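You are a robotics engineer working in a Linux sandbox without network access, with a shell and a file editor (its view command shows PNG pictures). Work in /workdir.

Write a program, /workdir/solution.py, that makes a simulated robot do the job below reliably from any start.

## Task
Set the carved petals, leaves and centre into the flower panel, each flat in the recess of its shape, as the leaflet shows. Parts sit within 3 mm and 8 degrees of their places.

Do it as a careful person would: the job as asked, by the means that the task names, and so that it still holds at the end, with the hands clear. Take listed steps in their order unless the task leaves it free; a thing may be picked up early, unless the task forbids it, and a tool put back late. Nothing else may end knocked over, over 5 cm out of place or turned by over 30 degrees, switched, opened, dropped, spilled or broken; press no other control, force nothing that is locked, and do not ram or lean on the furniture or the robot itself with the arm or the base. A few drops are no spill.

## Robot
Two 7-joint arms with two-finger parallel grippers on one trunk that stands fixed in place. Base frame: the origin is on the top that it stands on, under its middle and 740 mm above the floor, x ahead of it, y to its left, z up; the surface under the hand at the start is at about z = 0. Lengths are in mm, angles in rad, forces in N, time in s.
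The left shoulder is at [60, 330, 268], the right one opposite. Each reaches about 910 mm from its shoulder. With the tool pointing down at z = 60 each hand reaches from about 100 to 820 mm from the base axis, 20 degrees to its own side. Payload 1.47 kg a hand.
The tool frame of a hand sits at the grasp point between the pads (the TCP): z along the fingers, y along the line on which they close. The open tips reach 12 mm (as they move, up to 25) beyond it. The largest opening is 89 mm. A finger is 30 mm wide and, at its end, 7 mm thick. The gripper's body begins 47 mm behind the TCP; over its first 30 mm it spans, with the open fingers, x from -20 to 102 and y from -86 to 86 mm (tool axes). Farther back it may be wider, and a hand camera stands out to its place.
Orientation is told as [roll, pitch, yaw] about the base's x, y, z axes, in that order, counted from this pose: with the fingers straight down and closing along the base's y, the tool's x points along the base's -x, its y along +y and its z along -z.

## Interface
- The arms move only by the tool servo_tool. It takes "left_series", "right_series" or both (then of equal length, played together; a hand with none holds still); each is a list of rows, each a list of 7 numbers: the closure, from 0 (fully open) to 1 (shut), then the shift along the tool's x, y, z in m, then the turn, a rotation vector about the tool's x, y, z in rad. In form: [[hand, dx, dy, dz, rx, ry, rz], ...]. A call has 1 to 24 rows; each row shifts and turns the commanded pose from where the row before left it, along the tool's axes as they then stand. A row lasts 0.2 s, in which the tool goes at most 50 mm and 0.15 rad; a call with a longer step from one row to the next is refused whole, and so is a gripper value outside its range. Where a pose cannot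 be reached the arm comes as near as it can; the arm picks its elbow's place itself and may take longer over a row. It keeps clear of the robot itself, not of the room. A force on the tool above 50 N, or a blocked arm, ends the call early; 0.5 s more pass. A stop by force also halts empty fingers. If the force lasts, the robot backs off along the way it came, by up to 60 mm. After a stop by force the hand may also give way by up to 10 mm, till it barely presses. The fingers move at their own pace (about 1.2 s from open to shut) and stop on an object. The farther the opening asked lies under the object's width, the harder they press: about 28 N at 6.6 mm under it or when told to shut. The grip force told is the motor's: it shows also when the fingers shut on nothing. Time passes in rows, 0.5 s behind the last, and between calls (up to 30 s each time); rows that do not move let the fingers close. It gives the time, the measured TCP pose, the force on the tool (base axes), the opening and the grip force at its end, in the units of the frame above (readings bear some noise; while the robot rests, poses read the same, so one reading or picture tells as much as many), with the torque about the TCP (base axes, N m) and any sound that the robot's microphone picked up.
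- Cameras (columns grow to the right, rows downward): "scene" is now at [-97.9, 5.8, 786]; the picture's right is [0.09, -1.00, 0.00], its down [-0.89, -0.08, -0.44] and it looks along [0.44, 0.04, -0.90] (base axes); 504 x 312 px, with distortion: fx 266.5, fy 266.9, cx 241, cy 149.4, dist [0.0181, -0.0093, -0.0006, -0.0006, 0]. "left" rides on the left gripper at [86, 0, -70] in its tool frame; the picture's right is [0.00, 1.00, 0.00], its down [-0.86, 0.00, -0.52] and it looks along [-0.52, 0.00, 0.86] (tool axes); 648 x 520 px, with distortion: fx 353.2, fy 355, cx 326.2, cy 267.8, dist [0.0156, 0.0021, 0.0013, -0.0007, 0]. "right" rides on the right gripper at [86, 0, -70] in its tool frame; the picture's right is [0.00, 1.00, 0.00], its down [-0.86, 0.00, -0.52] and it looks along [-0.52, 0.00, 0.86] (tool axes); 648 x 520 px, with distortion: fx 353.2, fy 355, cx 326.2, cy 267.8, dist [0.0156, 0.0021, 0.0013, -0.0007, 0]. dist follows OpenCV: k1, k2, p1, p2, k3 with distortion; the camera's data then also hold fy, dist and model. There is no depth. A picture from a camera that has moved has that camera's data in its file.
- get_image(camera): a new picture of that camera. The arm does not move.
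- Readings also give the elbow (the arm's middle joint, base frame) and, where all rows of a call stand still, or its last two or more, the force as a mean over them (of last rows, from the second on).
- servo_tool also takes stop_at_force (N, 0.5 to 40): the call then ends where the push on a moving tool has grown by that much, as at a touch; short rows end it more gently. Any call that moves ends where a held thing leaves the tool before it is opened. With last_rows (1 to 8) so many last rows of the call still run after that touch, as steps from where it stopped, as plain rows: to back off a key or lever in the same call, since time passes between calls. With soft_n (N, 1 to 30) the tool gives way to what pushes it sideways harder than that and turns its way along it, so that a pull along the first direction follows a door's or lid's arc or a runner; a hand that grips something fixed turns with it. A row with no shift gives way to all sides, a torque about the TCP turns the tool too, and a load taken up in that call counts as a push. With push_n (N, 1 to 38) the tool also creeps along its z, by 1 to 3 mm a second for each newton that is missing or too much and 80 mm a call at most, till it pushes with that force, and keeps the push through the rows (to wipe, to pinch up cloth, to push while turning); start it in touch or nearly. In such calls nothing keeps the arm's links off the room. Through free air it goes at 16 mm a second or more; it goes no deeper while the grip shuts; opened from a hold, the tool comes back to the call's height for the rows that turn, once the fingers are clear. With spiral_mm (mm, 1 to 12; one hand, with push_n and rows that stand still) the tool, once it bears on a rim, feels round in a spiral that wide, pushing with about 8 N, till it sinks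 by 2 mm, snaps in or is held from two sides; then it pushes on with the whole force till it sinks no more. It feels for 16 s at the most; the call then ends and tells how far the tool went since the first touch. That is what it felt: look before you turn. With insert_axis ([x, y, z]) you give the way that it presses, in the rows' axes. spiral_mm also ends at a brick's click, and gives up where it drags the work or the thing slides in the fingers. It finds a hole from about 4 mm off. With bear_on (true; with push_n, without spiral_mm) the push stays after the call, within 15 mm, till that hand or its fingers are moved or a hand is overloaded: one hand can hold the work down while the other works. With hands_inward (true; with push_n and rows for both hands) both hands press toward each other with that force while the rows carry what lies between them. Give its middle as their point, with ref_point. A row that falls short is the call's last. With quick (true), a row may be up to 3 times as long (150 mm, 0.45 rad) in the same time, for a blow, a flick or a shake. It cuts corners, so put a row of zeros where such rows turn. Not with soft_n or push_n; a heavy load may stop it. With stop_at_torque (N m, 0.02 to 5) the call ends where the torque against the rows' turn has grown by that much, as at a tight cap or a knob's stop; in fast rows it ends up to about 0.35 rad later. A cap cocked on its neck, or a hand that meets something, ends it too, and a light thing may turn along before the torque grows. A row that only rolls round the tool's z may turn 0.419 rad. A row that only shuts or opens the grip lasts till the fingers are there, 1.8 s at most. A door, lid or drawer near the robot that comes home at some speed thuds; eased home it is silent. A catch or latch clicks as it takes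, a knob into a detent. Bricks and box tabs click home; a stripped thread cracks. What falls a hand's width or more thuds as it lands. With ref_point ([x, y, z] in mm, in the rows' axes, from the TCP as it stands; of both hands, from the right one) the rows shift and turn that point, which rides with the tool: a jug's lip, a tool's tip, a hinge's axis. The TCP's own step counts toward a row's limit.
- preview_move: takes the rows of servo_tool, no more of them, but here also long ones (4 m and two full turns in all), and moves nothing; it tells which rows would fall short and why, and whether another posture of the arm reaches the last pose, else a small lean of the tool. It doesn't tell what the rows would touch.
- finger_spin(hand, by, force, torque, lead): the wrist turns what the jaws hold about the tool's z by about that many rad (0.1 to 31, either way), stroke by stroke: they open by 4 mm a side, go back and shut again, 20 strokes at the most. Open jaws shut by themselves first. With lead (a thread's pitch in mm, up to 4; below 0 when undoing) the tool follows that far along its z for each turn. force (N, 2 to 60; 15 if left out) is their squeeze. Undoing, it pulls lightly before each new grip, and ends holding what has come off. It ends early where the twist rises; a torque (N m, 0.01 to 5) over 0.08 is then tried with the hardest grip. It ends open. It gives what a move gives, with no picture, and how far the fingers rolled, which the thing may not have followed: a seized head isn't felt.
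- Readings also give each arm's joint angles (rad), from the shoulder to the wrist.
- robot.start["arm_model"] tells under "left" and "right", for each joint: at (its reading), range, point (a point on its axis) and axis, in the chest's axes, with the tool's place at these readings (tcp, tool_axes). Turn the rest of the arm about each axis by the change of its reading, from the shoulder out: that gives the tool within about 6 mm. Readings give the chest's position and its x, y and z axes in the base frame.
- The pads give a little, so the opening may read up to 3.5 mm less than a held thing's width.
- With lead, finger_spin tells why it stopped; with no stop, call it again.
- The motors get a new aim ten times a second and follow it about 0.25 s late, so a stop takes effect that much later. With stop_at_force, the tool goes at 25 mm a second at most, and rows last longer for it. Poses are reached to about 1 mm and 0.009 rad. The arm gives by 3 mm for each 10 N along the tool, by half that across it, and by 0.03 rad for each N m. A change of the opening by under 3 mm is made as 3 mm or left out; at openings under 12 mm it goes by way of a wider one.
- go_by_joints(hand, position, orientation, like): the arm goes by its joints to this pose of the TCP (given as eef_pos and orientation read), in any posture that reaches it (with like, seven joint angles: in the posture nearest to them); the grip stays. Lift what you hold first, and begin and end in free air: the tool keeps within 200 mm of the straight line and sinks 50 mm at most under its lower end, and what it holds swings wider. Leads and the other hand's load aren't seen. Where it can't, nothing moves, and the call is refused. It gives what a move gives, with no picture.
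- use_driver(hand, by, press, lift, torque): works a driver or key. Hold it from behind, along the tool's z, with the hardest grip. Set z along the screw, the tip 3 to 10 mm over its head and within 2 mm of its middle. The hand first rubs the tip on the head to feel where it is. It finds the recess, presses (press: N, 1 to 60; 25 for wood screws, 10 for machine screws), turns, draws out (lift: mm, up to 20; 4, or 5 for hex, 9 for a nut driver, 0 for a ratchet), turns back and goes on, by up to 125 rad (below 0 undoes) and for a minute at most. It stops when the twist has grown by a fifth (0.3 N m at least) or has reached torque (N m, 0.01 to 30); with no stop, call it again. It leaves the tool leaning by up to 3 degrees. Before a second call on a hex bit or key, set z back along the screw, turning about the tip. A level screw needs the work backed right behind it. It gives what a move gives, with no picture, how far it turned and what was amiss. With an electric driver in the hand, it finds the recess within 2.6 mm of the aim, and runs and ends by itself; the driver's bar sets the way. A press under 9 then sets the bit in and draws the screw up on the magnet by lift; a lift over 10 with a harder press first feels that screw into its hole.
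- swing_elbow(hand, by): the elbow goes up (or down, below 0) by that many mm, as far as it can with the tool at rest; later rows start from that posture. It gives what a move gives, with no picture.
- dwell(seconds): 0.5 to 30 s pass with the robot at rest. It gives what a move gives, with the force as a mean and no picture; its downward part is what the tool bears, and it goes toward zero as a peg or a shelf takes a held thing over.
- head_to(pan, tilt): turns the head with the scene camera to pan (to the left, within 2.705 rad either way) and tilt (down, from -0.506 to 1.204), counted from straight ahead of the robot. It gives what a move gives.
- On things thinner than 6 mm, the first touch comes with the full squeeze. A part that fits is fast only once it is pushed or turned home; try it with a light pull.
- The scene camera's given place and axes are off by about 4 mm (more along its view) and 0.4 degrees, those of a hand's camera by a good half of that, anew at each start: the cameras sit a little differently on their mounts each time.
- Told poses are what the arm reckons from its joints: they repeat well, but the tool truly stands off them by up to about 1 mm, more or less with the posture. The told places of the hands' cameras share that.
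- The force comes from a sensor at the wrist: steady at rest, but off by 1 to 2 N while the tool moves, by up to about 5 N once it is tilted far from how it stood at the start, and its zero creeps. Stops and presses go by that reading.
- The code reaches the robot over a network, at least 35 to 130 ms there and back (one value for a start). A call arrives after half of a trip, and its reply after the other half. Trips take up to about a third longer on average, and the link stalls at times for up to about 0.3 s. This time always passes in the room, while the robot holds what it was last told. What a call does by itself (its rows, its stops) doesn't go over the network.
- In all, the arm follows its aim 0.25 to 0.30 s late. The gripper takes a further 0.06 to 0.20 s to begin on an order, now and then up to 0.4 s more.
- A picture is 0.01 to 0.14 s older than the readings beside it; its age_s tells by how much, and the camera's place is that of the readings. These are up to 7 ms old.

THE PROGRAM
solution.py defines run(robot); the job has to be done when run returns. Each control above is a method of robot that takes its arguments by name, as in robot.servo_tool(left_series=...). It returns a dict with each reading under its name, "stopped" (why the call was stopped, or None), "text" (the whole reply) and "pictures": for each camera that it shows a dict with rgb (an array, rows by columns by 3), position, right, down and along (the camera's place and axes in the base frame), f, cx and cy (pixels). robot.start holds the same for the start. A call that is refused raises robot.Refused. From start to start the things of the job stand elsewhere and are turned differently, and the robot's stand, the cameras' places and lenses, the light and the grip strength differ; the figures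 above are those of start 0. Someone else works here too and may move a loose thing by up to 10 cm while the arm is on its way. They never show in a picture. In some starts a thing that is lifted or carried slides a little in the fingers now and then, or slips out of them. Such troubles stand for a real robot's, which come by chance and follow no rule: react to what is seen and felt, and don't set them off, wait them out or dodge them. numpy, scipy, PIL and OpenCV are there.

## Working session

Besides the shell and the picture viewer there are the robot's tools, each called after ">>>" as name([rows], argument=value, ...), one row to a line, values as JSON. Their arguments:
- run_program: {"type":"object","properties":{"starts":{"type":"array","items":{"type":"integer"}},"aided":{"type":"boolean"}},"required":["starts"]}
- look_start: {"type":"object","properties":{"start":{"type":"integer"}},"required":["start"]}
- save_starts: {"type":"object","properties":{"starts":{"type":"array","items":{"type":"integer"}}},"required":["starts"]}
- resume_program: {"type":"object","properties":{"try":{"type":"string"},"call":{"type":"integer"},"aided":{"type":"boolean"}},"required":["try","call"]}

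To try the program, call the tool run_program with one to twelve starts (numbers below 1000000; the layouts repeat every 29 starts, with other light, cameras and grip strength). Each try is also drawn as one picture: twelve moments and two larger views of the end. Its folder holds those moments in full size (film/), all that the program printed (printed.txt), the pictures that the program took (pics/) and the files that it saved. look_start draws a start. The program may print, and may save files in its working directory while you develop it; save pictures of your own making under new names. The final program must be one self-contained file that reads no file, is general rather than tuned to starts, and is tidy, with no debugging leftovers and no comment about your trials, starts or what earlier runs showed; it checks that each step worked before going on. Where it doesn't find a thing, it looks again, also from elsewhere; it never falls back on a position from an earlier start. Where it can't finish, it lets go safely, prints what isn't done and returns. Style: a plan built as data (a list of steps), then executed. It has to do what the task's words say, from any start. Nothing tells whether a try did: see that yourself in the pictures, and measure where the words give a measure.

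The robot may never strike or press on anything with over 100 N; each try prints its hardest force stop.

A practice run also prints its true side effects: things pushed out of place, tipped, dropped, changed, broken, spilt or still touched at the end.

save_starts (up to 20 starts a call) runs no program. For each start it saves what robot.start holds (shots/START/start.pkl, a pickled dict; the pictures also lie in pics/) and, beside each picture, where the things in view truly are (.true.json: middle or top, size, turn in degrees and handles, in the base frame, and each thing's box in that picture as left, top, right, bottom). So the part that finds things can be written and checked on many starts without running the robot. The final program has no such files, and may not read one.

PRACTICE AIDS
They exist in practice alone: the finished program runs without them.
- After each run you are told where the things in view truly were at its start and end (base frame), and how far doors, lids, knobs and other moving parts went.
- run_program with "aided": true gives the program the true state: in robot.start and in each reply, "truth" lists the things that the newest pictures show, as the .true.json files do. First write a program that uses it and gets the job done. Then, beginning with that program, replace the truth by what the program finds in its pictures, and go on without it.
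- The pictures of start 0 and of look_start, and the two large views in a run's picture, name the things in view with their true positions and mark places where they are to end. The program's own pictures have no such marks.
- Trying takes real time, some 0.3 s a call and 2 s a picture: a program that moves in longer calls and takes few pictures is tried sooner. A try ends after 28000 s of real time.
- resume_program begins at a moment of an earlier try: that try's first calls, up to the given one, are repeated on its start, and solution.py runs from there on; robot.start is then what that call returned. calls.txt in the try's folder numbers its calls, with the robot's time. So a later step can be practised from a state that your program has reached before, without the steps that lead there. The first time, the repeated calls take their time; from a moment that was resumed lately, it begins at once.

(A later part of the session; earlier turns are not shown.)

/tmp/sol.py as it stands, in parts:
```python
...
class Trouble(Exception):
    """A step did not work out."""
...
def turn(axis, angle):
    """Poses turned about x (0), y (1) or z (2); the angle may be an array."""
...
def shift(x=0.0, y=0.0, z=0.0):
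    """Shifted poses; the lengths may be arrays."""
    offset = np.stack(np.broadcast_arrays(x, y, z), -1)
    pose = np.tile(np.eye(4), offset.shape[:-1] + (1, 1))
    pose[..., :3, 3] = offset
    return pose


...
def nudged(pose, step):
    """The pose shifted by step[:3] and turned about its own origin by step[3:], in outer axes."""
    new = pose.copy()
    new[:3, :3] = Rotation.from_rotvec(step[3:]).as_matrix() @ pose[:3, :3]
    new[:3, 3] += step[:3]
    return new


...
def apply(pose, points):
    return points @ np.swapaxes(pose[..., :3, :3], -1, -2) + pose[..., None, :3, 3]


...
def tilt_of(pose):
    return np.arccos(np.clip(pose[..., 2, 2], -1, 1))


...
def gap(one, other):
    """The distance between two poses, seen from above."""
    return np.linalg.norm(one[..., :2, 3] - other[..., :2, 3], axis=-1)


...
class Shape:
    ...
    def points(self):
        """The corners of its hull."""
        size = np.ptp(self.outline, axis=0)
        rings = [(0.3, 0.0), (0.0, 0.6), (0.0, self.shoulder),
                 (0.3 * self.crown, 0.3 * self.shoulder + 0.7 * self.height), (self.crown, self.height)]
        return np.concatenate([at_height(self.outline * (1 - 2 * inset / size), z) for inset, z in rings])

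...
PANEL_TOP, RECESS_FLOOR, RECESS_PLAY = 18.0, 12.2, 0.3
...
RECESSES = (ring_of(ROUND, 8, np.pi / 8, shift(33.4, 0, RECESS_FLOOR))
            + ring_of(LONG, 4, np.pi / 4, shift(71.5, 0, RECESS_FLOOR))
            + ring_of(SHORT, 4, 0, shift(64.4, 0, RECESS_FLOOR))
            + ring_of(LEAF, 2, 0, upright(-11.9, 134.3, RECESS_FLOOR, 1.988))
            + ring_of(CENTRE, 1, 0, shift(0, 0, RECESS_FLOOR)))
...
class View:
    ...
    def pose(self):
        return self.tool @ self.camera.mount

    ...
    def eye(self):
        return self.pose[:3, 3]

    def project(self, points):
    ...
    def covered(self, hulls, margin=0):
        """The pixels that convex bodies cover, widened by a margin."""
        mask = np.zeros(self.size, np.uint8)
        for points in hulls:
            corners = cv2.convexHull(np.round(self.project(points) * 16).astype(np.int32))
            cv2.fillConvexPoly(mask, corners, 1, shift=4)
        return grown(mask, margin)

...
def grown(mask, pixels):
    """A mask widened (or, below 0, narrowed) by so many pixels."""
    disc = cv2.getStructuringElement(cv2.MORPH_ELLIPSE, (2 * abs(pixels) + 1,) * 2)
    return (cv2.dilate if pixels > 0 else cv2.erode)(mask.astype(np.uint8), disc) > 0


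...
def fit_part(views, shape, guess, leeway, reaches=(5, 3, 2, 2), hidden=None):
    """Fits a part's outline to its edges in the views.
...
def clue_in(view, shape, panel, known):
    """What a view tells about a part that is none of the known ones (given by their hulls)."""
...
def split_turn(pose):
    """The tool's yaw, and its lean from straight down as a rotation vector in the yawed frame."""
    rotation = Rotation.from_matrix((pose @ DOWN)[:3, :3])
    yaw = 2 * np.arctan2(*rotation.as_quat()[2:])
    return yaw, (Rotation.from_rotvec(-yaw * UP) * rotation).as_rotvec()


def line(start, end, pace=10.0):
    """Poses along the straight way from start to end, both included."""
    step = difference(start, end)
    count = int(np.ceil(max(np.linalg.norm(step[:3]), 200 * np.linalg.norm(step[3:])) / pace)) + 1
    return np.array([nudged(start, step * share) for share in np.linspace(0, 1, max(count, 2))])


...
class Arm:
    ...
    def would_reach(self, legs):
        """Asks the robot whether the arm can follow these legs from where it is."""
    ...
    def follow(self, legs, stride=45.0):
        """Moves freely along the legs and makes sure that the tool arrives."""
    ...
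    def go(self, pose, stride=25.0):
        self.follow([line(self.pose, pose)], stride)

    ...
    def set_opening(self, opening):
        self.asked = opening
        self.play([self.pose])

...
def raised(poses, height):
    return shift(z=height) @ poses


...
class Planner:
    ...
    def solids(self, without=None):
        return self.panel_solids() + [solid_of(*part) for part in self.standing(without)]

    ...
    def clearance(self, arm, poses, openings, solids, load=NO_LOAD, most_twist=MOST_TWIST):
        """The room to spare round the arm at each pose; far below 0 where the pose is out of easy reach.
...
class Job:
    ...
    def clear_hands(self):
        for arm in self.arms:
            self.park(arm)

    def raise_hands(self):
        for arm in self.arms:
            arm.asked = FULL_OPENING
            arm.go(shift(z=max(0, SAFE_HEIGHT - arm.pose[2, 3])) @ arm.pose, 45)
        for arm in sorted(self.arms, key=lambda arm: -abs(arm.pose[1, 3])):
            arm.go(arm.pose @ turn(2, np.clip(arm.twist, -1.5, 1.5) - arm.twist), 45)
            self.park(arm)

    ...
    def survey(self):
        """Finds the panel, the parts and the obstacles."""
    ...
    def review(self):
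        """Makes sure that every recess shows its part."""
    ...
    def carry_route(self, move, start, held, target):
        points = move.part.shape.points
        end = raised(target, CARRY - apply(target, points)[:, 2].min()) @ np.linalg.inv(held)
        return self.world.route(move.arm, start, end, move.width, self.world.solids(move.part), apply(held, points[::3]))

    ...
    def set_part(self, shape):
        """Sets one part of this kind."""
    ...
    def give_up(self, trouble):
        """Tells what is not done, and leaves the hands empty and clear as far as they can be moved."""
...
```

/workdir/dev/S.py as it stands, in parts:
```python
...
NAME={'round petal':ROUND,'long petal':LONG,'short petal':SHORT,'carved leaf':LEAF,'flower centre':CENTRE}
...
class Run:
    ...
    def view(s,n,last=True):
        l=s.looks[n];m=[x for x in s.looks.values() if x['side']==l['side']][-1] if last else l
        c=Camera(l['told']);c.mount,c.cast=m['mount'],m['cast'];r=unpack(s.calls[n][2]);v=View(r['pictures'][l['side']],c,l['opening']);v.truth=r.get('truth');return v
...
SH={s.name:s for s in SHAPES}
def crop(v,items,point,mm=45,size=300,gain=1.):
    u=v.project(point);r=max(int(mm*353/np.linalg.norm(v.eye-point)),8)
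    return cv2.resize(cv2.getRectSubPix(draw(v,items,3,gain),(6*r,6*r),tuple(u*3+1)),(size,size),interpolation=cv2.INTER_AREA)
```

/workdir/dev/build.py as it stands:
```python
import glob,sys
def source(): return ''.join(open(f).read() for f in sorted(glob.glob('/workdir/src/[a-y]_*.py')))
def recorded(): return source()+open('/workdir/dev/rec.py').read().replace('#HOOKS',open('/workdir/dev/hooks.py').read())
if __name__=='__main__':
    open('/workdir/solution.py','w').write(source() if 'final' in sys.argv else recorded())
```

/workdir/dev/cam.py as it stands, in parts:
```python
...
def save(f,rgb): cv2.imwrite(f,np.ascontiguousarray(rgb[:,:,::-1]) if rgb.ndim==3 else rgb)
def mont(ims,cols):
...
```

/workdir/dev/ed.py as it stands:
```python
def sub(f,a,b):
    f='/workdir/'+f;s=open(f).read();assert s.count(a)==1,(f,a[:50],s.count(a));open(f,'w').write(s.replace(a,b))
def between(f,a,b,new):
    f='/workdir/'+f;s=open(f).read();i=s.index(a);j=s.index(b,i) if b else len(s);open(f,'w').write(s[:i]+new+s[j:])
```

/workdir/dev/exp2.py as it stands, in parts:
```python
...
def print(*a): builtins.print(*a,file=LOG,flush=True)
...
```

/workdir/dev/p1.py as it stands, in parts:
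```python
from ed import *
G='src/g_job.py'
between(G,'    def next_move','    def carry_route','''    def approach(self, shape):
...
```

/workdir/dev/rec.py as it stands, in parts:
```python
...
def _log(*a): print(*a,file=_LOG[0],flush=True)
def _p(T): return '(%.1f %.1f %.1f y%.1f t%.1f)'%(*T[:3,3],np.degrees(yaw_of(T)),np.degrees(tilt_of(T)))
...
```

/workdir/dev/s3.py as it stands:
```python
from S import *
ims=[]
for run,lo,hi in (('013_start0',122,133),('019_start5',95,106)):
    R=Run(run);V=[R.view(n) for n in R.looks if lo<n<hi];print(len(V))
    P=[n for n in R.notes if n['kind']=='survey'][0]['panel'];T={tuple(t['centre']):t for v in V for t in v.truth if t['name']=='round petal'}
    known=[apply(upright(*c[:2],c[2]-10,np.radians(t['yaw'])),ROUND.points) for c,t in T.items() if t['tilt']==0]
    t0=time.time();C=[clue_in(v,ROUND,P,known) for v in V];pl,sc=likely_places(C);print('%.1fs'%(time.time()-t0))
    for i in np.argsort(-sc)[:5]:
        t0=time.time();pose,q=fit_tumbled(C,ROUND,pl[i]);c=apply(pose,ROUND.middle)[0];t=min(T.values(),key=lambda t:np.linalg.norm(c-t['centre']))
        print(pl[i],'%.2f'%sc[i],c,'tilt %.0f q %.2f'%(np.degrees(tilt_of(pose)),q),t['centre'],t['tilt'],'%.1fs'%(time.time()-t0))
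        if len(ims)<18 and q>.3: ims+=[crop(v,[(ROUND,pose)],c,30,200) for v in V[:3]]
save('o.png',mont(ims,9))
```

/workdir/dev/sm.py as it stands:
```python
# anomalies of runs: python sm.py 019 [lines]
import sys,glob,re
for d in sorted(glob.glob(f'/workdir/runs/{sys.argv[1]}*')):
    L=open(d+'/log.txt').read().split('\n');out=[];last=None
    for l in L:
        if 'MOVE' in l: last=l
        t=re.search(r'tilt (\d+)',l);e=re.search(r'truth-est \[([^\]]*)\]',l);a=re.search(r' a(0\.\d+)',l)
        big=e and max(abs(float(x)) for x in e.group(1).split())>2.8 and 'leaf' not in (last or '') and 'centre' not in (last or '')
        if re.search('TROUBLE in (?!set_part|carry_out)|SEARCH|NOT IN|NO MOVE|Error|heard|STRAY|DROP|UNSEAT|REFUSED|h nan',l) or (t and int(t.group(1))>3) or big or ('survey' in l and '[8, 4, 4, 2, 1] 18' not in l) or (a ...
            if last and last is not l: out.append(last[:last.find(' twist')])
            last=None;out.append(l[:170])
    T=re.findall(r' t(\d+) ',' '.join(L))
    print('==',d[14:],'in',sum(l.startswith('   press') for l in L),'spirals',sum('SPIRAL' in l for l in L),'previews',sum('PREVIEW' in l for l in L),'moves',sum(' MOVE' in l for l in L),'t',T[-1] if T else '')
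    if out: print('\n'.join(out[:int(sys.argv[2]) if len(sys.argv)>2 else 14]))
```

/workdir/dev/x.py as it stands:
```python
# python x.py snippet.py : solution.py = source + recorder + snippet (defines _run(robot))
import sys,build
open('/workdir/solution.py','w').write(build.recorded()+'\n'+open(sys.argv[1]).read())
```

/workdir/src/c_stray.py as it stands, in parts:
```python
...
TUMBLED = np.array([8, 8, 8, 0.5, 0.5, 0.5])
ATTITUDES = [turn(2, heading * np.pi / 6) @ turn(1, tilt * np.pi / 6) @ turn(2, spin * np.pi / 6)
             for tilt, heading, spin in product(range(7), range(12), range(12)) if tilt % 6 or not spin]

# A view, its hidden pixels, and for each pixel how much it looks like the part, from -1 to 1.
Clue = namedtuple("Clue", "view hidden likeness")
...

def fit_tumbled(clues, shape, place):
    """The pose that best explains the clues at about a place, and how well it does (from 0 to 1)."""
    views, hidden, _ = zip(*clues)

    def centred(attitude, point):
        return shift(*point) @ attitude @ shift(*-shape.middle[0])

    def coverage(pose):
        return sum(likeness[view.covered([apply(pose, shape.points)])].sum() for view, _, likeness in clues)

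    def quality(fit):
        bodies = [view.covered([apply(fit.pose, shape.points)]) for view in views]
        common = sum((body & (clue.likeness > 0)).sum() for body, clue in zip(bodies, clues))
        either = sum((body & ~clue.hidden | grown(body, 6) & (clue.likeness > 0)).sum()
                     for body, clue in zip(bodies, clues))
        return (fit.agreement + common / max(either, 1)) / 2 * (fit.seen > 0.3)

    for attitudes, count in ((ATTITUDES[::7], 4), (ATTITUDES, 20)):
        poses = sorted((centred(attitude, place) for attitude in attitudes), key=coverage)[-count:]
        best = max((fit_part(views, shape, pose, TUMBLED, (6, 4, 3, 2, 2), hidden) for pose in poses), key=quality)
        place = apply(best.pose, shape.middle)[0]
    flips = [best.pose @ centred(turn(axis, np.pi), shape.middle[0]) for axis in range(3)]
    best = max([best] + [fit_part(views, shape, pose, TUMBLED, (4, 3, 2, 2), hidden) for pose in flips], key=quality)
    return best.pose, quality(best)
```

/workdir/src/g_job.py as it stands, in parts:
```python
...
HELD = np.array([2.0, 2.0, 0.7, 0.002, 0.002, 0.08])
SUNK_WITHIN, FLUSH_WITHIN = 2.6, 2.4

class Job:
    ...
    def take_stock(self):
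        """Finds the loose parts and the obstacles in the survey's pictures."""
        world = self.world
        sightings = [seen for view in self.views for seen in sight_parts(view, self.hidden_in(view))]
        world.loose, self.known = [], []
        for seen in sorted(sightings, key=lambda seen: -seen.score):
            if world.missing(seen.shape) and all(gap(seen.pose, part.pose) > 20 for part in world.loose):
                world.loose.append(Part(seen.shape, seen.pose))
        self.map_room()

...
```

>>> run_program(starts=[4,5,7], aided=true)

```text
start 4: the program ran to its end; ended at 847 s after 537 calls; force stops 0; side effects: none; picture: runs/021_start4/film.png
truly, at the start (base frame, mm): round petal middle [313.0, -235.0, 10.0], turned -169.0 degrees; round petal middle [450.0, -371.0, 10.0], turned 23.0 degrees; round petal middle [297.0, -333.0, 10.0], turned -159.0 degrees; round petal middle [487.0, -264.0, 10.0], turned -87.0 degrees; round petal middle [249.0, -233.0, 10.0], turned 36.0 degrees; round petal middle [528.0, -352.0, 10.0], turned -108.0 degrees; round petal middle [433.0, -228.0, 10.0], turned -49.0 degrees; round petal middle [145.0, -71.0, 10.0], turned -179.0 degrees; long petal middle [416.0, 360.0, 8.0], turned 58.0 degrees; long petal middle [193.0, 91.0, 8.0], turned -112.0 degrees; long petal middle [438.0, -14.0, 8.0], turned -87.0 degrees; long petal middle [426.0, 448.0, 8.0], turned -102.0 degrees; short petal middle [313.0, 305.0, 8.0], turned -147.0 degrees; short petal middle [190.0, 339.0, 8.0], turned 140.0 degrees; short petal middle [100.0, 120.0, 8.0], turned -100.0 degrees; short petal middle [423.0, 272.0, 8.0], turned 83.0 degrees
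truly, at the end (base frame, mm): round petal middle [294.0, -13.0, 22.0], turned -156.0 degrees; round petal middle [337.0, 31.0, 22.0], turned 66.0 degrees; round petal middle [355.0, 12.0, 22.0], turned 22.0 degrees; round petal middle [336.0, -31.0, 22.0], turned -66.0 degrees; round petal middle [355.0, -13.0, 22.0], turned -22.0 degrees; round petal middle [311.0, -31.0, 22.0], turned -112.0 degrees; round petal middle [311.0, 31.0, 22.0], turned 111.0 degrees; round petal middle [294.0, 13.0, 22.0], turned 158.0 degrees; long petal middle [374.0, -50.0, 20.0], turned -44.0 degrees; long petal middle [274.0, -51.0, 20.0], turned -135.0 degrees; long petal middle [375.0, 50.0, 20.0], turned 46.0 degrees; long petal middle [274.0, 50.0, 20.0], turned 135.0 degrees; short petal middle [324.0, 64.0, 20.0], turned 92.0 degrees; short petal middle [388.0, 0.0, 20.0], turned 0.0 degrees; short petal middle [324.0, -64.0, 20.0], turned -90.0 degrees; short petal middle [259.0, 0.0, 20.0], turned 180.0 degrees

start 5: the program ran to its end; ended at 1532 s after 903 calls; force stops 0; side effects: none; picture: runs/021_start5/film.png
truly, at the start (base frame, mm): round petal middle [140.0, -187.0, 10.0], turned -132.0 degrees; round petal middle [653.0, -391.0, 10.0], turned 149.0 degrees; round petal middle [366.0, -402.0, 10.0], turned 85.0 degrees; round petal middle [440.0, -250.0, 10.0], turned -177.0 degrees; round petal middle [247.0, -287.0, 10.0], turned 1.0 degrees; round petal middle [213.0, -408.0, 10.0], turned -158.0 degrees; round petal middle [220.0, -331.0, 10.0], turned -44.0 degrees; round petal middle [496.0, -280.0, 10.0], turned -103.0 degrees; long petal middle [228.0, 335.0, 8.0], turned -39.0 degrees; long petal middle [507.0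, 226.0, 8.0], turned 24.0 degrees; long petal middle [325.0, 254.0, 8.0], turned -136.0 degrees; short petal middle [486.0, 109.0, 8.0], turned 54.0 degrees; short petal middle [246.0, 205.0, 8.0], turned 93.0 degrees; short petal middle [414.0, 200.0, 8.0], turned -138.0 degrees; short petal middle [590.0, 223.0, 8.0], turned 113.0 degrees; carved leaf middle [338.0, 367.0, 8.0], turned -139.0 degrees
truly, at the end (base frame, mm): round petal middle [293.0, -63.0, 22.0], turned -156.0 degrees; round petal middle [355.0, -37.0, 22.0], turned 24.0 degrees; round petal middle [337.0, -20.0, 22.0], turned 68.0 degrees; round petal middle [312.0, -20.0, 22.0], turned 111.0 degrees; round petal middle [337.0, -81.0, 22.0], turned -69.0 degrees; round petal middle [355.0, -62.0, 22.0], turned -23.0 degrees; round petal middle [311.0, -81.0, 22.0], turned -115.0 degrees; round petal middle [293.0, -37.0, 22.0], turned 158.0 degrees; long petal middle [273.0, -100.0, 20.0], turned -135.0 degrees; long petal middle [374.0, -100.0, 20.0], turned -44.0 degrees; long petal middle [273.0, 0.0, 20.0], turned 135.0 degrees; long petal middle [374.0, 0.0, 20.0], turned 45.0 degrees; short petal middle [388.0, -50.0, 20.0], turned 0.0 degrees; short petal middle [260.0, -50.0, 20.0], turned -180.0 degrees; short petal middle [324.0, 14.0, 20.0], turned 91.0 degrees; short petal middle [324.0, -114.0, 20.0], turned -89.0 degrees

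start 7: the program ran to its end; ended at 983 s after 583 calls; force stops 0; side effects: none; picture: runs/021_start7/film.png
truly, at the start (base frame, mm): round petal middle [359.0, -407.0, 10.0], turned 76.0 degrees; round petal middle [288.0, -367.0, 10.0], turned 117.0 degrees; round petal middle [196.0, -82.0, 10.0], turned 105.0 degrees; round petal middle [418.0, -324.0, 10.0], turned -133.0 degrees; round petal middle [322.0, -279.0, 10.0], turned 121.0 degrees; round petal middle [128.0, -206.0, 10.0], turned -125.0 degrees; round petal middle [481.0, -83.0, 10.0], turned -176.0 degrees; round petal middle [484.0, -185.0, 10.0], turned -58.0 degrees; long petal middle [302.0, 254.0, 8.0], turned 169.0 degrees; long petal middle [570.0, 281.0, 8.0], turned 115.0 degrees; short petal middle [138.0, 206.0, 8.0], turned 47.0 degrees; short petal middle [379.0, 419.0, 8.0], turned -62.0 degrees; short petal middle [213.0, 60.0, 8.0], turned -55.0 degrees; short petal middle [564.0, 351.0, 8.0], turned 173.0 degrees; carved leaf middle [443.0, 189.0, 8.0], turned 139.0 degrees; carved leaf middle [519.0, -325.0, 8.0], turned -144.0 degrees
truly, at the end (base frame, mm): round petal middle [337.0, -81.0, 22.0], turned -62.0 degrees; round petal middle [337.0, -19.0, 22.0], turned 66.0 degrees; round petal middle [293.0, -63.0, 22.0], turned -160.0 degrees; round petal middle [312.0, -81.0, 22.0], turned -112.0 degrees; round petal middle [294.0, -37.0, 22.0], turned 155.0 degrees; round petal middle [354.0, -63.0, 22.0], turned -23.0 degrees; round petal middle [311.0, -19.0, 22.0], turned 112.0 degrees; round petal middle [354.0, -38.0, 22.0], turned 21.0 degrees; long petal middle [274.0, 0.0, 20.0], turned 136.0 degrees; long petal middle [374.0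, 0.0, 20.0], turned 46.0 degrees; long petal middle [274.0, -100.0, 20.0], turned -134.0 degrees; long petal middle [374.0, -100.0, 20.0], turned -44.0 degrees; short petal middle [260.0, -50.0, 20.0], turned -179.0 degrees; short petal middle [324.0, -115.0, 20.0], turned -90.0 degrees; short petal middle [389.0, -50.0, 20.0], turned 0.0 degrees; short petal middle [324.0, 14.0, 20.0], turned 91.0 degrees
```

```bash
cd /workdir/dev && python sm.py 021 40 | cut -c1-170; grep -h "   press" ../runs/021*/log.txt | awk '{k=$2; for(i=1;i<=NF;i++) if($i=="h") a[k]=a[k]" "$(i+1)} END{for(k in a) print k, a[k]}'
```

```text
== 021_start4 in 19 spirals 13 previews 2 moves 22 t 823
   NO MOVE long petal (1s) ['(837.8 -93.6 0.0 y-58.5 t0.0)']
   STRAY 3 [428. 452.  20.] (426.3 447.1 0.2 y-102.0 t0.7) q 0.95 truth-est [-0.2  1.  -0.3] yaw 0.0 true 0
   SEARCH done None (34s)
== 021_start5 in 19 spirals 11 previews 3 moves 29 t 1508
#375 t625 MOVE left short petal (590.0 222.7 0.0 y113.2 t0.0) -> 12 w32.3 o50 lean [0. 0.]/0
  #382 TROUBLE in insert a part slipped out of the left hand
   STRAY 3 [400. 176.  10.] (400.1 179.5 0.2 y62.5 t1.9) q 0.90 truth-est [-0.4  0.6 -0.3] yaw -0.5 true 0
   SEARCH done [368.92 137.6   18.  ] (14s)
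#448 t737 MOVE left leaf (336.8 366.9 0.0 y-138.9 t0.0) -> 16 w36.2 o54 lean [0. 0.]/0
  #453 TROUBLE in pick_up a part slipped out of the left hand
   STRAY 3 [352. 376.  20.] (351.2 369.4 17.7 y41.7 t152.5) q 0.58 truth-est [-6.1 -3.  -2.5] yaw 178.3 true 0
   SEARCH done [337.3  365.98  18.  ] (13s)
#478 t785 MOVE left leaf (351.2 369.4 17.7 y41.7 t152.5) -> (477.1 180.4 19.6 y131.7 t55.0) w60.8 o79 lean [ -1. -32.]/65
  #481 TROUBLE in pick_up a part slipped out of the left hand
   STRAY 3 [356. 376.  20.] (351.2 374.3 -0.1 y58.5 t18.6) q 0.62 truth-est [-6.7 -8.8  0.4] yaw 174.5 true 0
   SEARCH done [351.23 370.34  18.  ] (12s)
#506 t829 MOVE left leaf (351.2 374.3 -0.1 y58.5 t18.6) -> (158.6 -36.3 1.8 y-74.9 t5.0) w66.7 o85 lean [ 2. -4.]/20
  #509 TROUBLE in pick_up the fingers did not close on the leaf
   STRAY 3 [356. 380.  20.] (356.6 380.6 1.3 y45.6 t11.0) q 0.60 truth-est [-8.1 -7.3 -1.2] yaw 175.4 true 0
   SEARCH done [351.9  374.91  18.  ] (11s)
#534 t874 MOVE left leaf (356.6 380.6 1.3 y45.6 t11.0) -> (158.9 -35.4 3.0 y-60.0 t5.0) w36.2 o54 lean [ 6. -6.]/-20
   STRAY 3 [160. -40.  20.] (157.8 -38.2 4.4 y-63.2 t20.1) q 0.53 
   STRAY 3 [160. -40.  20.] (158.0 -40.1 7.7 y-67.0 t28.9) q 0.52 
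   STRAY 3 [160. -40.  20.] (160.0 -36.4 16.4 y-63.7 t169.5) q 0.53 
  #646 TROUBLE in search no leaf is to be seen within reach
  #646 TROUBLE in attempt no leaf is to be seen within reach
   NO MOVE leaf (2s) []
   STRAY 3 [160. -40.  20.] (157.5 -38.6 5.0 y-65.5 t19.9) q 0.52 
   STRAY 3 [160. -40.  20.] (157.9 -38.3 3.9 y-64.4 t16.4) q 0.53 
  #739 TROUBLE in search no leaf is to be seen within reach
  #739 TROUBLE in attempt no leaf is to be seen within reach
   NO MOVE leaf (0s) []
   STRAY 3 [160. -40.  20.] (161.0 -37.6 14.5 y-59.8 t174.8) q 0.57 
   SEARCH done None (29s)
#782 t1313 MOVE left leaf (161.0 -37.6 14.5 y-59.8 t174.8) -> (165.6 -32.3 36.5 y-150.0 t115.0) w36.2 o54 lean [ 5. -0.]/65
   STRAY 3 [132. -72.  20.] (129.9 -70.7 14.2 y-110.8 t177.7) q 0.61 
   SEARCH done [159.22 -35.97  18.  ] (19s)
#818 t1387 MOVE right leaf (129.9 -70.7 14.2 y-110.8 t177.7) -> (167.2 24.0 34.2 y-180.0 t85.0) w36.2 o54 lean [  2. -28.]/65
   STRAY 3 [132.  28.  30.] (121.0 28.0 0.6 y175.3 t2.6) q 0.93 truth-est [ 0.   0.6 -0.7] yaw -0.3 true 0
   SEARCH done [159.1   24.03  18.  ] (17s)
== 021_start7 in 19 spirals 12 previews 0 moves 25 t 959
#104 t184 MOVE right round petal (358.9 -408.3 0.0 y76.3 t0.0) -> 3 w26.5 o44 lean [0. 0.]/0
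  #108 TROUBLE in pick_up the fingers did not close on the round petal
   STRAY 3 [ 296. -436.   10.] (295.7 -439.3 0.6 y59.2 t1.9) q 0.96 truth-est [ 0.3 -0.  -0.9] yaw 2.8 true 0
   SEARCH done [ 360.42 -408.34   18.  ] (16s)
#343 t565 MOVE right long petal (219.3 419.1 0.0 y96.6 t0.0) -> 11 w33.2 o51 lean [ 0. 20.]/20
   UNSEATED long petal h 5.2 truth-est [-0.8  1.5  2.7] yaw 3.0 tilt 8
round  -0.4 -0.5 -0.6 -0.3 -0.4 -0.4 -0.2 -0.3 -0.5 -0.4 -0.4 -0.5 -0.5 -0.4 -0.5 -0.4 -0.4 -0.5 -0.3 -0.4 -0.4 -0.6 0.1 -0.1
centre  0.1 -0.1 -0.2
short  -0.1 0.1 0.0 0.0 0.2 0.0 0.2 0.0 0.3 0.4 0.2 -0.2
long  0.0 -0.1 0.0 0.0 0.1 0.0 -0.1 -0.2 0.4 0.2 0.3 -0.3
leaf  0.1 0.3 0.0 -0.1 0.3 0.1
```

```bash
cd /workdir/dev && export OMP_NUM_THREADS=1 OPENBLAS_NUM_THREADS=1 && cat > st.py <<'EOF'
from S import *
def cases(pattern):
    for d in sorted(glob.glob('/workdir/runs/'+pattern)):
        R=Run(d.split('/')[-1]);cl=None
        for n in R.notes:
            if n['kind']=='clues': cl=n
            if n['kind']=='stray':
                V=[R.view(k) for k in [k for k in R.looks if k<=n['n']][-n['count']:]];sh=SH[n['shape']]
                known=[apply(p,SH[s].points) for s,p in cl['loose']]+[apply(cl['panel']@RECESSES[i].pose,RECESSES[i].shape.points) for i in cl['seated']]
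                T=[t for v in V for t in v.truth or [] if NAME.get(t['name']) is sh and np.linalg.norm(t['centre']-n['place'])<30]
                yield d.split('/')[-1],n,sh,[clue_in(v,sh,cl['panel'],known) for v in V],(T[0] if T else None)
def show(C,sh,pose,size=200,mm=50):
    c=apply(pose,sh.middle)[0];ims=[crop(k.view,[(sh,pose)],c,mm,size,1.3) for k in C]
    for k in C:
        u=k.view.project(c);r=int(mm*353/np.linalg.norm(k.view.eye-c))
        ims.append(cv2.applyColorMap(cv2.resize(cv2.getRectSubPix((k.likeness*127+128).astype(np.uint8),(2*r,2*r),tuple(u)),(size,size)),cv2.COLORMAP_TURBO)[...,::-1])
    return ims
if __name__=='__main__':
    ims=[]
    for i,(run,n,sh,C,t) in enumerate(cases(sys.argv[1])):
        if str(i) in sys.argv[2:]: ims+=show(C,sh,n['pose'])
    save('o.png',mont(ims,6))
EOF
python st.py 021_start5 1 2 4 9; python miss.py 021_start4 2>&1 | head -12; python st.py 021_start5 1 2 4 9
```

```text
021_start4 long petal (426.0, 448.0, 8.0)
   0 agree 0.99 seen 1.00 blob 1120 iou 0.78 dist 435
   1 agree 0.99 seen 1.00 blob 1273 iou 0.78 dist 463
   4 agree 0.90 seen 1.00 blob 1126 iou 0.82 dist 437
```

View /workdir/dev/o.png

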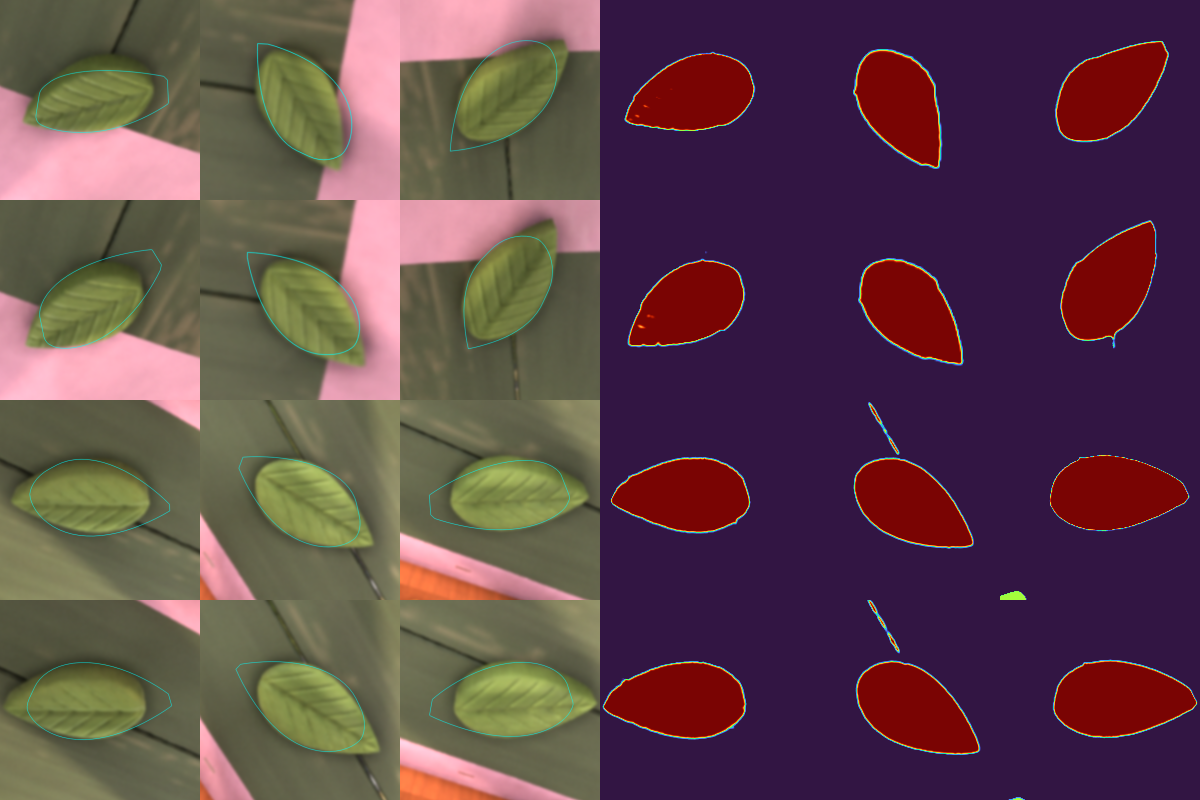

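```bash
cd /workdir/dev && export OMP_NUM_THREADS=1 OPENBLAS_NUM_THREADS=1 && cat > e_.py <<'EOF'
from ed import *
between('src/c_stray.py','def fit_tumbled',None,'''def fit_tumbled(clues, shape, place):
    """The pose that best explains the clues at about a place, and how well it does (from 0 to 1)."""
    views, hidden, _ = zip(*clues)
    moments = cv2.moments(shape.outline.astype(np.float32))
    # The search moves a frame in the part's centroid.
    foot = shift(-moments["m10"] / moments["m00"], 0, -shape.height / 2)
    steps = np.r_[np.eye(6), -np.eye(6)] * [1, 1, 1, 0.06, 0.06, 0.06]

    def coverage(frame):
        return sum(likeness[view.covered([apply(frame @ foot, shape.points)])].sum() for view, _, likeness in clues)

    def climbed(frame):
        score = coverage(frame)
        for size, step in product((4, 4, 2, 2, 1), steps):
            trial = nudged(frame, size * step)
            score, frame = max((score, frame), (coverage(trial), trial), key=lambda pair: pair[0])
        return frame

    def fitted(frame):
        fit = fit_part(views, shape, climbed(frame) @ foot, TUMBLED, hidden=hidden)
        bodies = [view.covered([apply(fit.pose, shape.points)]) for view in views]
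        common = sum((body & (clue.likeness > 0)).sum() for body, clue in zip(bodies, clues))
        either = sum((body & ~clue.hidden | grown(body, 6) & (clue.likeness > 0)).sum()
                     for body, clue in zip(bodies, clues))
        return fit.pose, (fit.agreement + common / max(either, 1)) / 2 * (fit.seen > 0.3)

    place = climbed(max(shift(*place) @ ATTITUDES[::5], key=coverage))[:3, 3]
    best = max(map(fitted, sorted(shift(*place) @ ATTITUDES, key=coverage)[-16:]), key=lambda fit: fit[1])
    flips = [best[0] @ np.linalg.inv(foot) @ turn(axis, np.pi) for axis in range(3)]
    return max([best, *map(fitted, flips)], key=lambda fit: fit[1])
''')
between('src/c_stray.py','ATTITUDES =','# A view','''ATTITUDES = np.array([turn(2, heading * np.pi / 6) @ turn(1, tilt * np.pi / 6) @ turn(2, spin * np.pi / 6)
                      for tilt, heading, spin in product(range(7), range(12), range(12)) if tilt % 6 or not spin])

''')
sub('src/g_job.py','''        for seen in sorted(sightings, key=lambda seen: -seen.score):
            if world.missing''','''
        def support(seen):
            return seen.score + sum(other.score for other in sightings
                                    if other.shape is seen.shape and gap(other.pose, seen.pose) < 8)

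        for seen in sorted(sightings, key=support, reverse=True):
            if world.missing''')
sub('src/g_job.py','2.6, 2.4','2.6, 1.5')
EOF
python e_.py; cat > st2.py <<'EOF'
from st import *
ims=[]
for pat in sys.argv[1:]:
  for i,(run,n,sh,C,t) in enumerate(cases(pat)):
    t0=time.time();pose,q=fit_tumbled(C,sh,n['place']);c=apply(pose,sh.middle)[0];tl=np.degrees(tilt_of(pose))
    bad=t is None or np.linalg.norm(c-t['centre'])>2.5 or abs(tl-t['tilt'])>8 or q<.75
    print(run[3:],i,sh.name[:5],'z%.0f tilt %.0f q %.2f'%(c[2],tl,q),((t['centre']-c).round(1),t['tilt']) if t else '','%.0fs'%(time.time()-t0),'BAD' if bad else '')
    if bad and len(ims)<30: ims+=show(C,sh,pose,160,max(30,sh.points[:,0].max()*1.5))
if ims: save('o.png',mont(ims,6))
EOF
python st2.py '021*'; python s3.py
```

```text
_start4 0 long  z8 tilt 1 q 0.95 (array([-0.2,  1. , -0.3]), 0) 2s 
_start5 1 short z8 tilt 3 q 0.89 (array([-0.3,  0.6, -0.4]), 0) 3s 
_start5 2 leaf z6 tilt 180 q 0.91 (array([0.2, 0.9, 2.3]), 0) 4s BAD
_start5 3 leaf z6 tilt 180 q 0.92 (array([0.1, 1.1, 2.1]), 0) 4s BAD
_start5 4 leaf z5 tilt 179 q 0.92 (array([0.2, 1. , 2.5]), 0) 3s BAD
_start5 5 leaf z6 tilt 179 q 0.95  2s BAD
_start5 6 leaf z6 tilt 180 q 0.96 (array([0.6, 0.3, 2.1]), 0) 2s BAD
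_start5 7 leaf z6 tilt 180 q 0.96  2s BAD
_start5 8 leaf z9 tilt 1 q 0.97 (array([ 0.6,  0.4, -0.6]), 0) 3s 
_start5 9 leaf z8 tilt 1 q 0.97  3s BAD
_start5 10 leaf z9 tilt 1 q 0.96 (array([ 0.4,  0.3, -0.6]), 0) 2s 
_start5 11 leaf z9 tilt 1 q 0.98  2s BAD
_start5 12 leaf z9 tilt 3 q 0.94 (array([ 0.1,  0.6, -0.7]), 0) 2s 
_start7 13 round z11 tilt 1 q 0.96 (array([ 0.3,  0. , -0.9]), 0) 2s 
3
0.3s
[308. -96.  30.] 0.77 [309.76 -95.13  27.85] tilt 179 q 0.83 [311.0, -95.0, 28.0] 180 2.1s
[256. -32.  30.] 0.69 [260.46 -31.24  25.51] tilt 147 q 0.77 [261.0, -31.0, 25.0] 147 2.2s
[244.  12.  30.] 0.66 [242.91  16.35  26.71] tilt 63 q 0.86 [244.0, 16.0, 26.0] 63 2.1s
[ 472. -120.   40.] 0.61 [ 473.48 -121.8    44.77] tilt 30 q 0.59 [384.0, -146.0, 10.0] 0 2.1s
[ 512. -136.   20.] 0.57 [ 497.38 -131.61   31.16] tilt 64 q 0.55 [384.0, -146.0, 10.0] 0 1.9s
3
0.3s
[ 508. -380.   10.] 0.81 [ 507.25 -378.91   11.39] tilt 89 q 0.97 [507.0, -379.0, 11.0] 90 2.5s
[ 580. -176.   30.] 0.61 [ 574.16 -198.18   42.99] tilt 138 q 0.62 [496.0, -280.0, 10.0] 0 2.0s
[ 332. -264.   10.] 0.31 [ 325.46 -258.51    3.79] tilt 58 q 0.26 [247.0, -287.0, 10.0] 0 3.3s
[ 388. -496.   10.] 0.23 [ 378.02 -522.78  -18.96] tilt 89 q 0.18 [507.0, -379.0, 11.0] 90 2.5s
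```

```bash
cd /workdir/dev && export OMP_NUM_THREADS=1 OPENBLAS_NUM_THREADS=1 && cat > e_.py <<'EOF'
from ed import *
sub('src/c_stray.py','''        return fit.pose, (fit.agreement + common / max(either, 1)) / 2 * (fit.seen > 0.3)
''','''        # From above, a part looks much the same upside down and a little lower; but it has to rest on something.
        unrest = abs(apply(fit.pose, shape.points)[:, 2].min() - [0, RECESS_FLOOR, PANEL_TOP]).min()
        return fit.pose, ((fit.agreement + common / max(either, 1)) / 2 - 0.04 * min(unrest, 3)) * (fit.seen > 0.3)
''')
sub('dev/st2.py','bad=t is None or np.linalg.norm(c-t[\'centre\'])>2.5 or abs(tl-t[\'tilt\'])>8 or q<.75','bad=q<.7 or t is not None and (np.linalg.norm(c-t[\'centre\'])>2.5 or abs(tl-t[\'tilt\'])>8)')
EOF
python e_.py; python st2.py '021*'
cat > drop.py <<'EOF'
# survey, then for each kind: pick, tilt, drop somewhere, and let the program recover and set it
def _run(robot):
    job=Job(robot);job.raise_hands();job.survey();w=job.world
    rng=np.random.default_rng(int(abs(robot.start['left_eef_pos'][0])*10)+SEED)
    carry=job.carry;todo=[]
    def bad_carry(move,held,target):
        if not todo or move.recess is None or target is not move.target: return carry(move,held,target)
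        todo.pop();arm=move.arm;legs=job.carry_route(move,arm.pose,held,target);path=np.concatenate(legs)
        k=int(len(path)*(rng.uniform(.75,1) if rng.random()<.5 else rng.uniform(0.05,.75)));arm.follow([path[:max(k,2)]],30)
        if rng.random()<TILT:
            T=raised(arm.pose@shift(z=20)@turn(1,-rng.uniform(.9,1.15)-0*split_turn(arm.pose)[1][1])@shift(z=-20),rng.uniform(15,40))
            if w.clearance(arm,line(arm.pose,T),move.width,w.solids(move.part))[2:].min()>2 and arm.would_reach([line(arm.pose,T)]): arm.go(T)
        _log('   DROP',_p(arm.pose@held));arm.set_opening(move.width+30)
        raise Trouble('dropped on purpose')
    job.carry=bad_carry
    try:
        for i,r in enumerate(RECESSES):
            if i in SKIP: continue
            todo[:]=[1] if i in DROPS else []
            job.set_part(r.shape)
        if not SKIP: job.review()
    except Trouble as t: job.give_up(t)
    job.clear_hands()
SEED=0;TILT=.8;SKIP=();DROPS=(1,3,5,7,8,10,12,15,16,18)
EOF
python x.py drop.py
```

```text
_start4 0 long  z8 tilt 1 q 0.95 (array([-0.2,  1. , -0.3]), 0) 2s 
_start5 1 short z8 tilt 3 q 0.88 (array([-0.3,  0.6, -0.4]), 0) 3s 
_start5 2 leaf z8 tilt 1 q 0.91 (array([ 0.2,  0.8, -0.5]), 0) 2s 
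_start5 3 leaf z9 tilt 1 q 0.91 (array([ 0.1,  1.1, -0.6]), 0) 2s 
_start5 4 leaf z8 tilt 1 q 0.90 (array([ 0.2,  0.9, -0.3]), 0) 2s 
_start5 5 leaf z9 tilt 1 q 0.93  2s 
_start5 6 leaf z9 tilt 1 q 0.95 (array([ 0.5,  0.3, -0.6]), 0) 2s 
_start5 7 leaf z9 tilt 1 q 0.96  2s 
_start5 8 leaf z9 tilt 1 q 0.97 (array([ 0.6,  0.4, -0.6]), 0) 2s 
_start5 9 leaf z8 tilt 1 q 0.96  2s 
_start5 10 leaf z9 tilt 1 q 0.95 (array([ 0.4,  0.3, -0.6]), 0) 2s 
_start5 11 leaf z9 tilt 1 q 0.96  2s 
_start5 12 leaf z9 tilt 2 q 0.93 (array([ 0. ,  0.6, -0.7]), 0) 2s 
_start7 13 round z11 tilt 1 q 0.95 (array([ 0.3,  0. , -0.9]), 0) 2s 
```

>>> run_program(starts=[10,11], aided=true)

```text
start 10: the program ran to its end; ended at 1091 s after 598 calls; force stops 0; side effects: none; picture: runs/022_start10/film.png
truly, at the start (base frame, mm): round petal middle [386.0, -280.0, 10.0], turned -78.0 degrees; round petal middle [424.0, -14.0, 10.0], turned 26.0 degrees; round petal middle [496.0, -263.0, 10.0], turned 110.0 degrees; round petal middle [381.0, -377.0, 10.0], turned 180.0 degrees; round petal middle [165.0, -88.0, 10.0], turned 171.0 degrees; long petal middle [280.0, 305.0, 8.0], turned 165.0 degrees; long petal middle [330.0, 438.0, 8.0], turned 17.0 degrees; long petal middle [442.0, 311.0, 8.0], turned -156.0 degrees; long petal middle [429.0, 234.0, 8.0], turned -68.0 degrees; short petal middle [404.0, 437.0, 8.0], turned 98.0 degrees; short petal middle [198.0, 345.0, 8.0], turned 23.0 degrees; short petal middle [517.0, 343.0, 8.0], turned -36.0 degrees; carved leaf middle [419.0, 126.0, 8.0], turned -108.0 degrees; carved leaf middle [78.0, -88.0, 8.0], turned 35.0 degrees; flower centre middle [396.0, 39.0, 16.0], turned -155.0 degrees; flower panel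 leaflet middle [583.0, 0.0, 133.0], turned -90.0 degrees
truly, at the end (base frame, mm): round petal middle [243.0, 13.0, 22.0], turned 154.0 degrees; round petal middle [286.0, -30.0, 22.0], turned -68.0 degrees; round petal middle [304.0, 13.0, 22.0], turned 24.0 degrees; round petal middle [261.0, 31.0, 22.0], turned 116.0 degrees; round petal middle [243.0, -13.0, 22.0], turned -155.0 degrees; round petal middle [261.0, -30.0, 22.0], turned -114.0 degrees; round petal middle [286.0, 31.0, 22.0], turned 68.0 degrees; round petal middle [234.0, -223.0, 10.0], turned -71.0 degrees; long petal middle [280.0, 305.0, 8.0], turned 165.0 degrees; long petal middle [330.0, 438.0, 8.0], turned 17.0 degrees; long petal middle [442.0, 311.0, 8.0], turned -156.0 degrees; long petal middle [429.0, 234.0, 8.0], turned -68.0 degrees; short petal middle [404.0, 437.0, 8.0], turned 98.0 degrees; short petal middle [198.0, 345.0, 8.0], turned 23.0 degrees; short petal middle [517.0, 343.0, 8.0], turned -36.0 degrees; carved leaf middle [419.0, 126.0, 8.0], turned -108.0 degrees
Not done: no round petal is to be seen within reach. Still to be set: 1 x round petal, 4 x long petal, 4 x short petal, 2 x leaf, 1 x centre

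start 11: the program ran to its end; ended at 1769 s after 923 calls; force stops 0; side effects: none; picture: runs/022_start11/film.png
truly, at the start (base frame, mm): round petal middle [427.0, -298.0, 10.0], turned -142.0 degrees; round petal middle [261.0, -436.0, 10.0], turned 40.0 degrees; round petal middle [66.0, -440.0, 10.0], turned 137.0 degrees; round petal middle [433.0, -134.0, 10.0], turned -118.0 degrees; round petal middle [335.0, -540.0, 10.0], turned 164.0 degrees; round petal middle [309.0, -490.0, 10.0], turned -162.0 degrees; round petal middle [163.0, -583.0, 10.0], turned -101.0 degrees; round petal middle [414.0, -533.0, 10.0], turned 94.0 degrees; long petal middle [531.0, 192.0, 8.0], turned -64.0 degrees; long petal middle [31.0, -127.0, 8.0], turned 137.0 degrees; long petal middle [448.0, 127.0, 8.0], turned -27.0 degrees; short petal middle [180.0, 257.0, 8.0], turned 104.0 degrees; short petal middle [349.0, 167.0, 8.0], turned 23.0 degrees; short petal middle [91.0, 52.0, 8.0], turned 133.0 degrees; carved leaf middle [404.0, -60.0, 8.0], turned -121.0 degrees; carved leaf middle [408.0, -418.0, 8.0], turned -127.0 degrees
truly, at the end (base frame, mm): round petal middle [243.0, -213.0, 22.0], turned -159.0 degrees; round petal middle [261.0, -169.0, 22.0], turned 110.0 degrees; round petal middle [381.0, -34.0, 10.0], turned 43.0 degrees; round petal middle [243.0, -187.0, 22.0], turned 159.0 degrees; round petal middle [287.0, -231.0, 22.0], turned -69.0 degrees; round petal middle [304.0, -212.0, 22.0], turned -22.0 degrees; round petal middle [305.0, -187.0, 22.0], turned 22.0 degrees; round petal middle [286.0, -169.0, 22.0], turned 67.0 degrees; long petal middle [106.0, 168.0, 8.0], turned -103.0 degrees; long petal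 middle [531.0, 192.0, 8.0], turned -64.0 degrees; long petal middle [31.0, -127.0, 8.0], turned 137.0 degrees; short petal middle [180.0, 257.0, 8.0], turned 104.0 degrees; short petal middle [349.0, 167.0, 8.0], turned 23.0 degrees; short petal middle [267.0, 36.0, 8.0], turned 12.0 degrees; short petal middle [91.0, 52.0, 8.0], turned 133.0 degrees; carved leaf middle [405.0, -60.0, 8.0], turned -121.0 degrees
Not done: no round petal is to be seen within reach. Still to be set: 1 x round petal, 4 x long petal, 4 x short petal, 2 x leaf, 1 x centre
```

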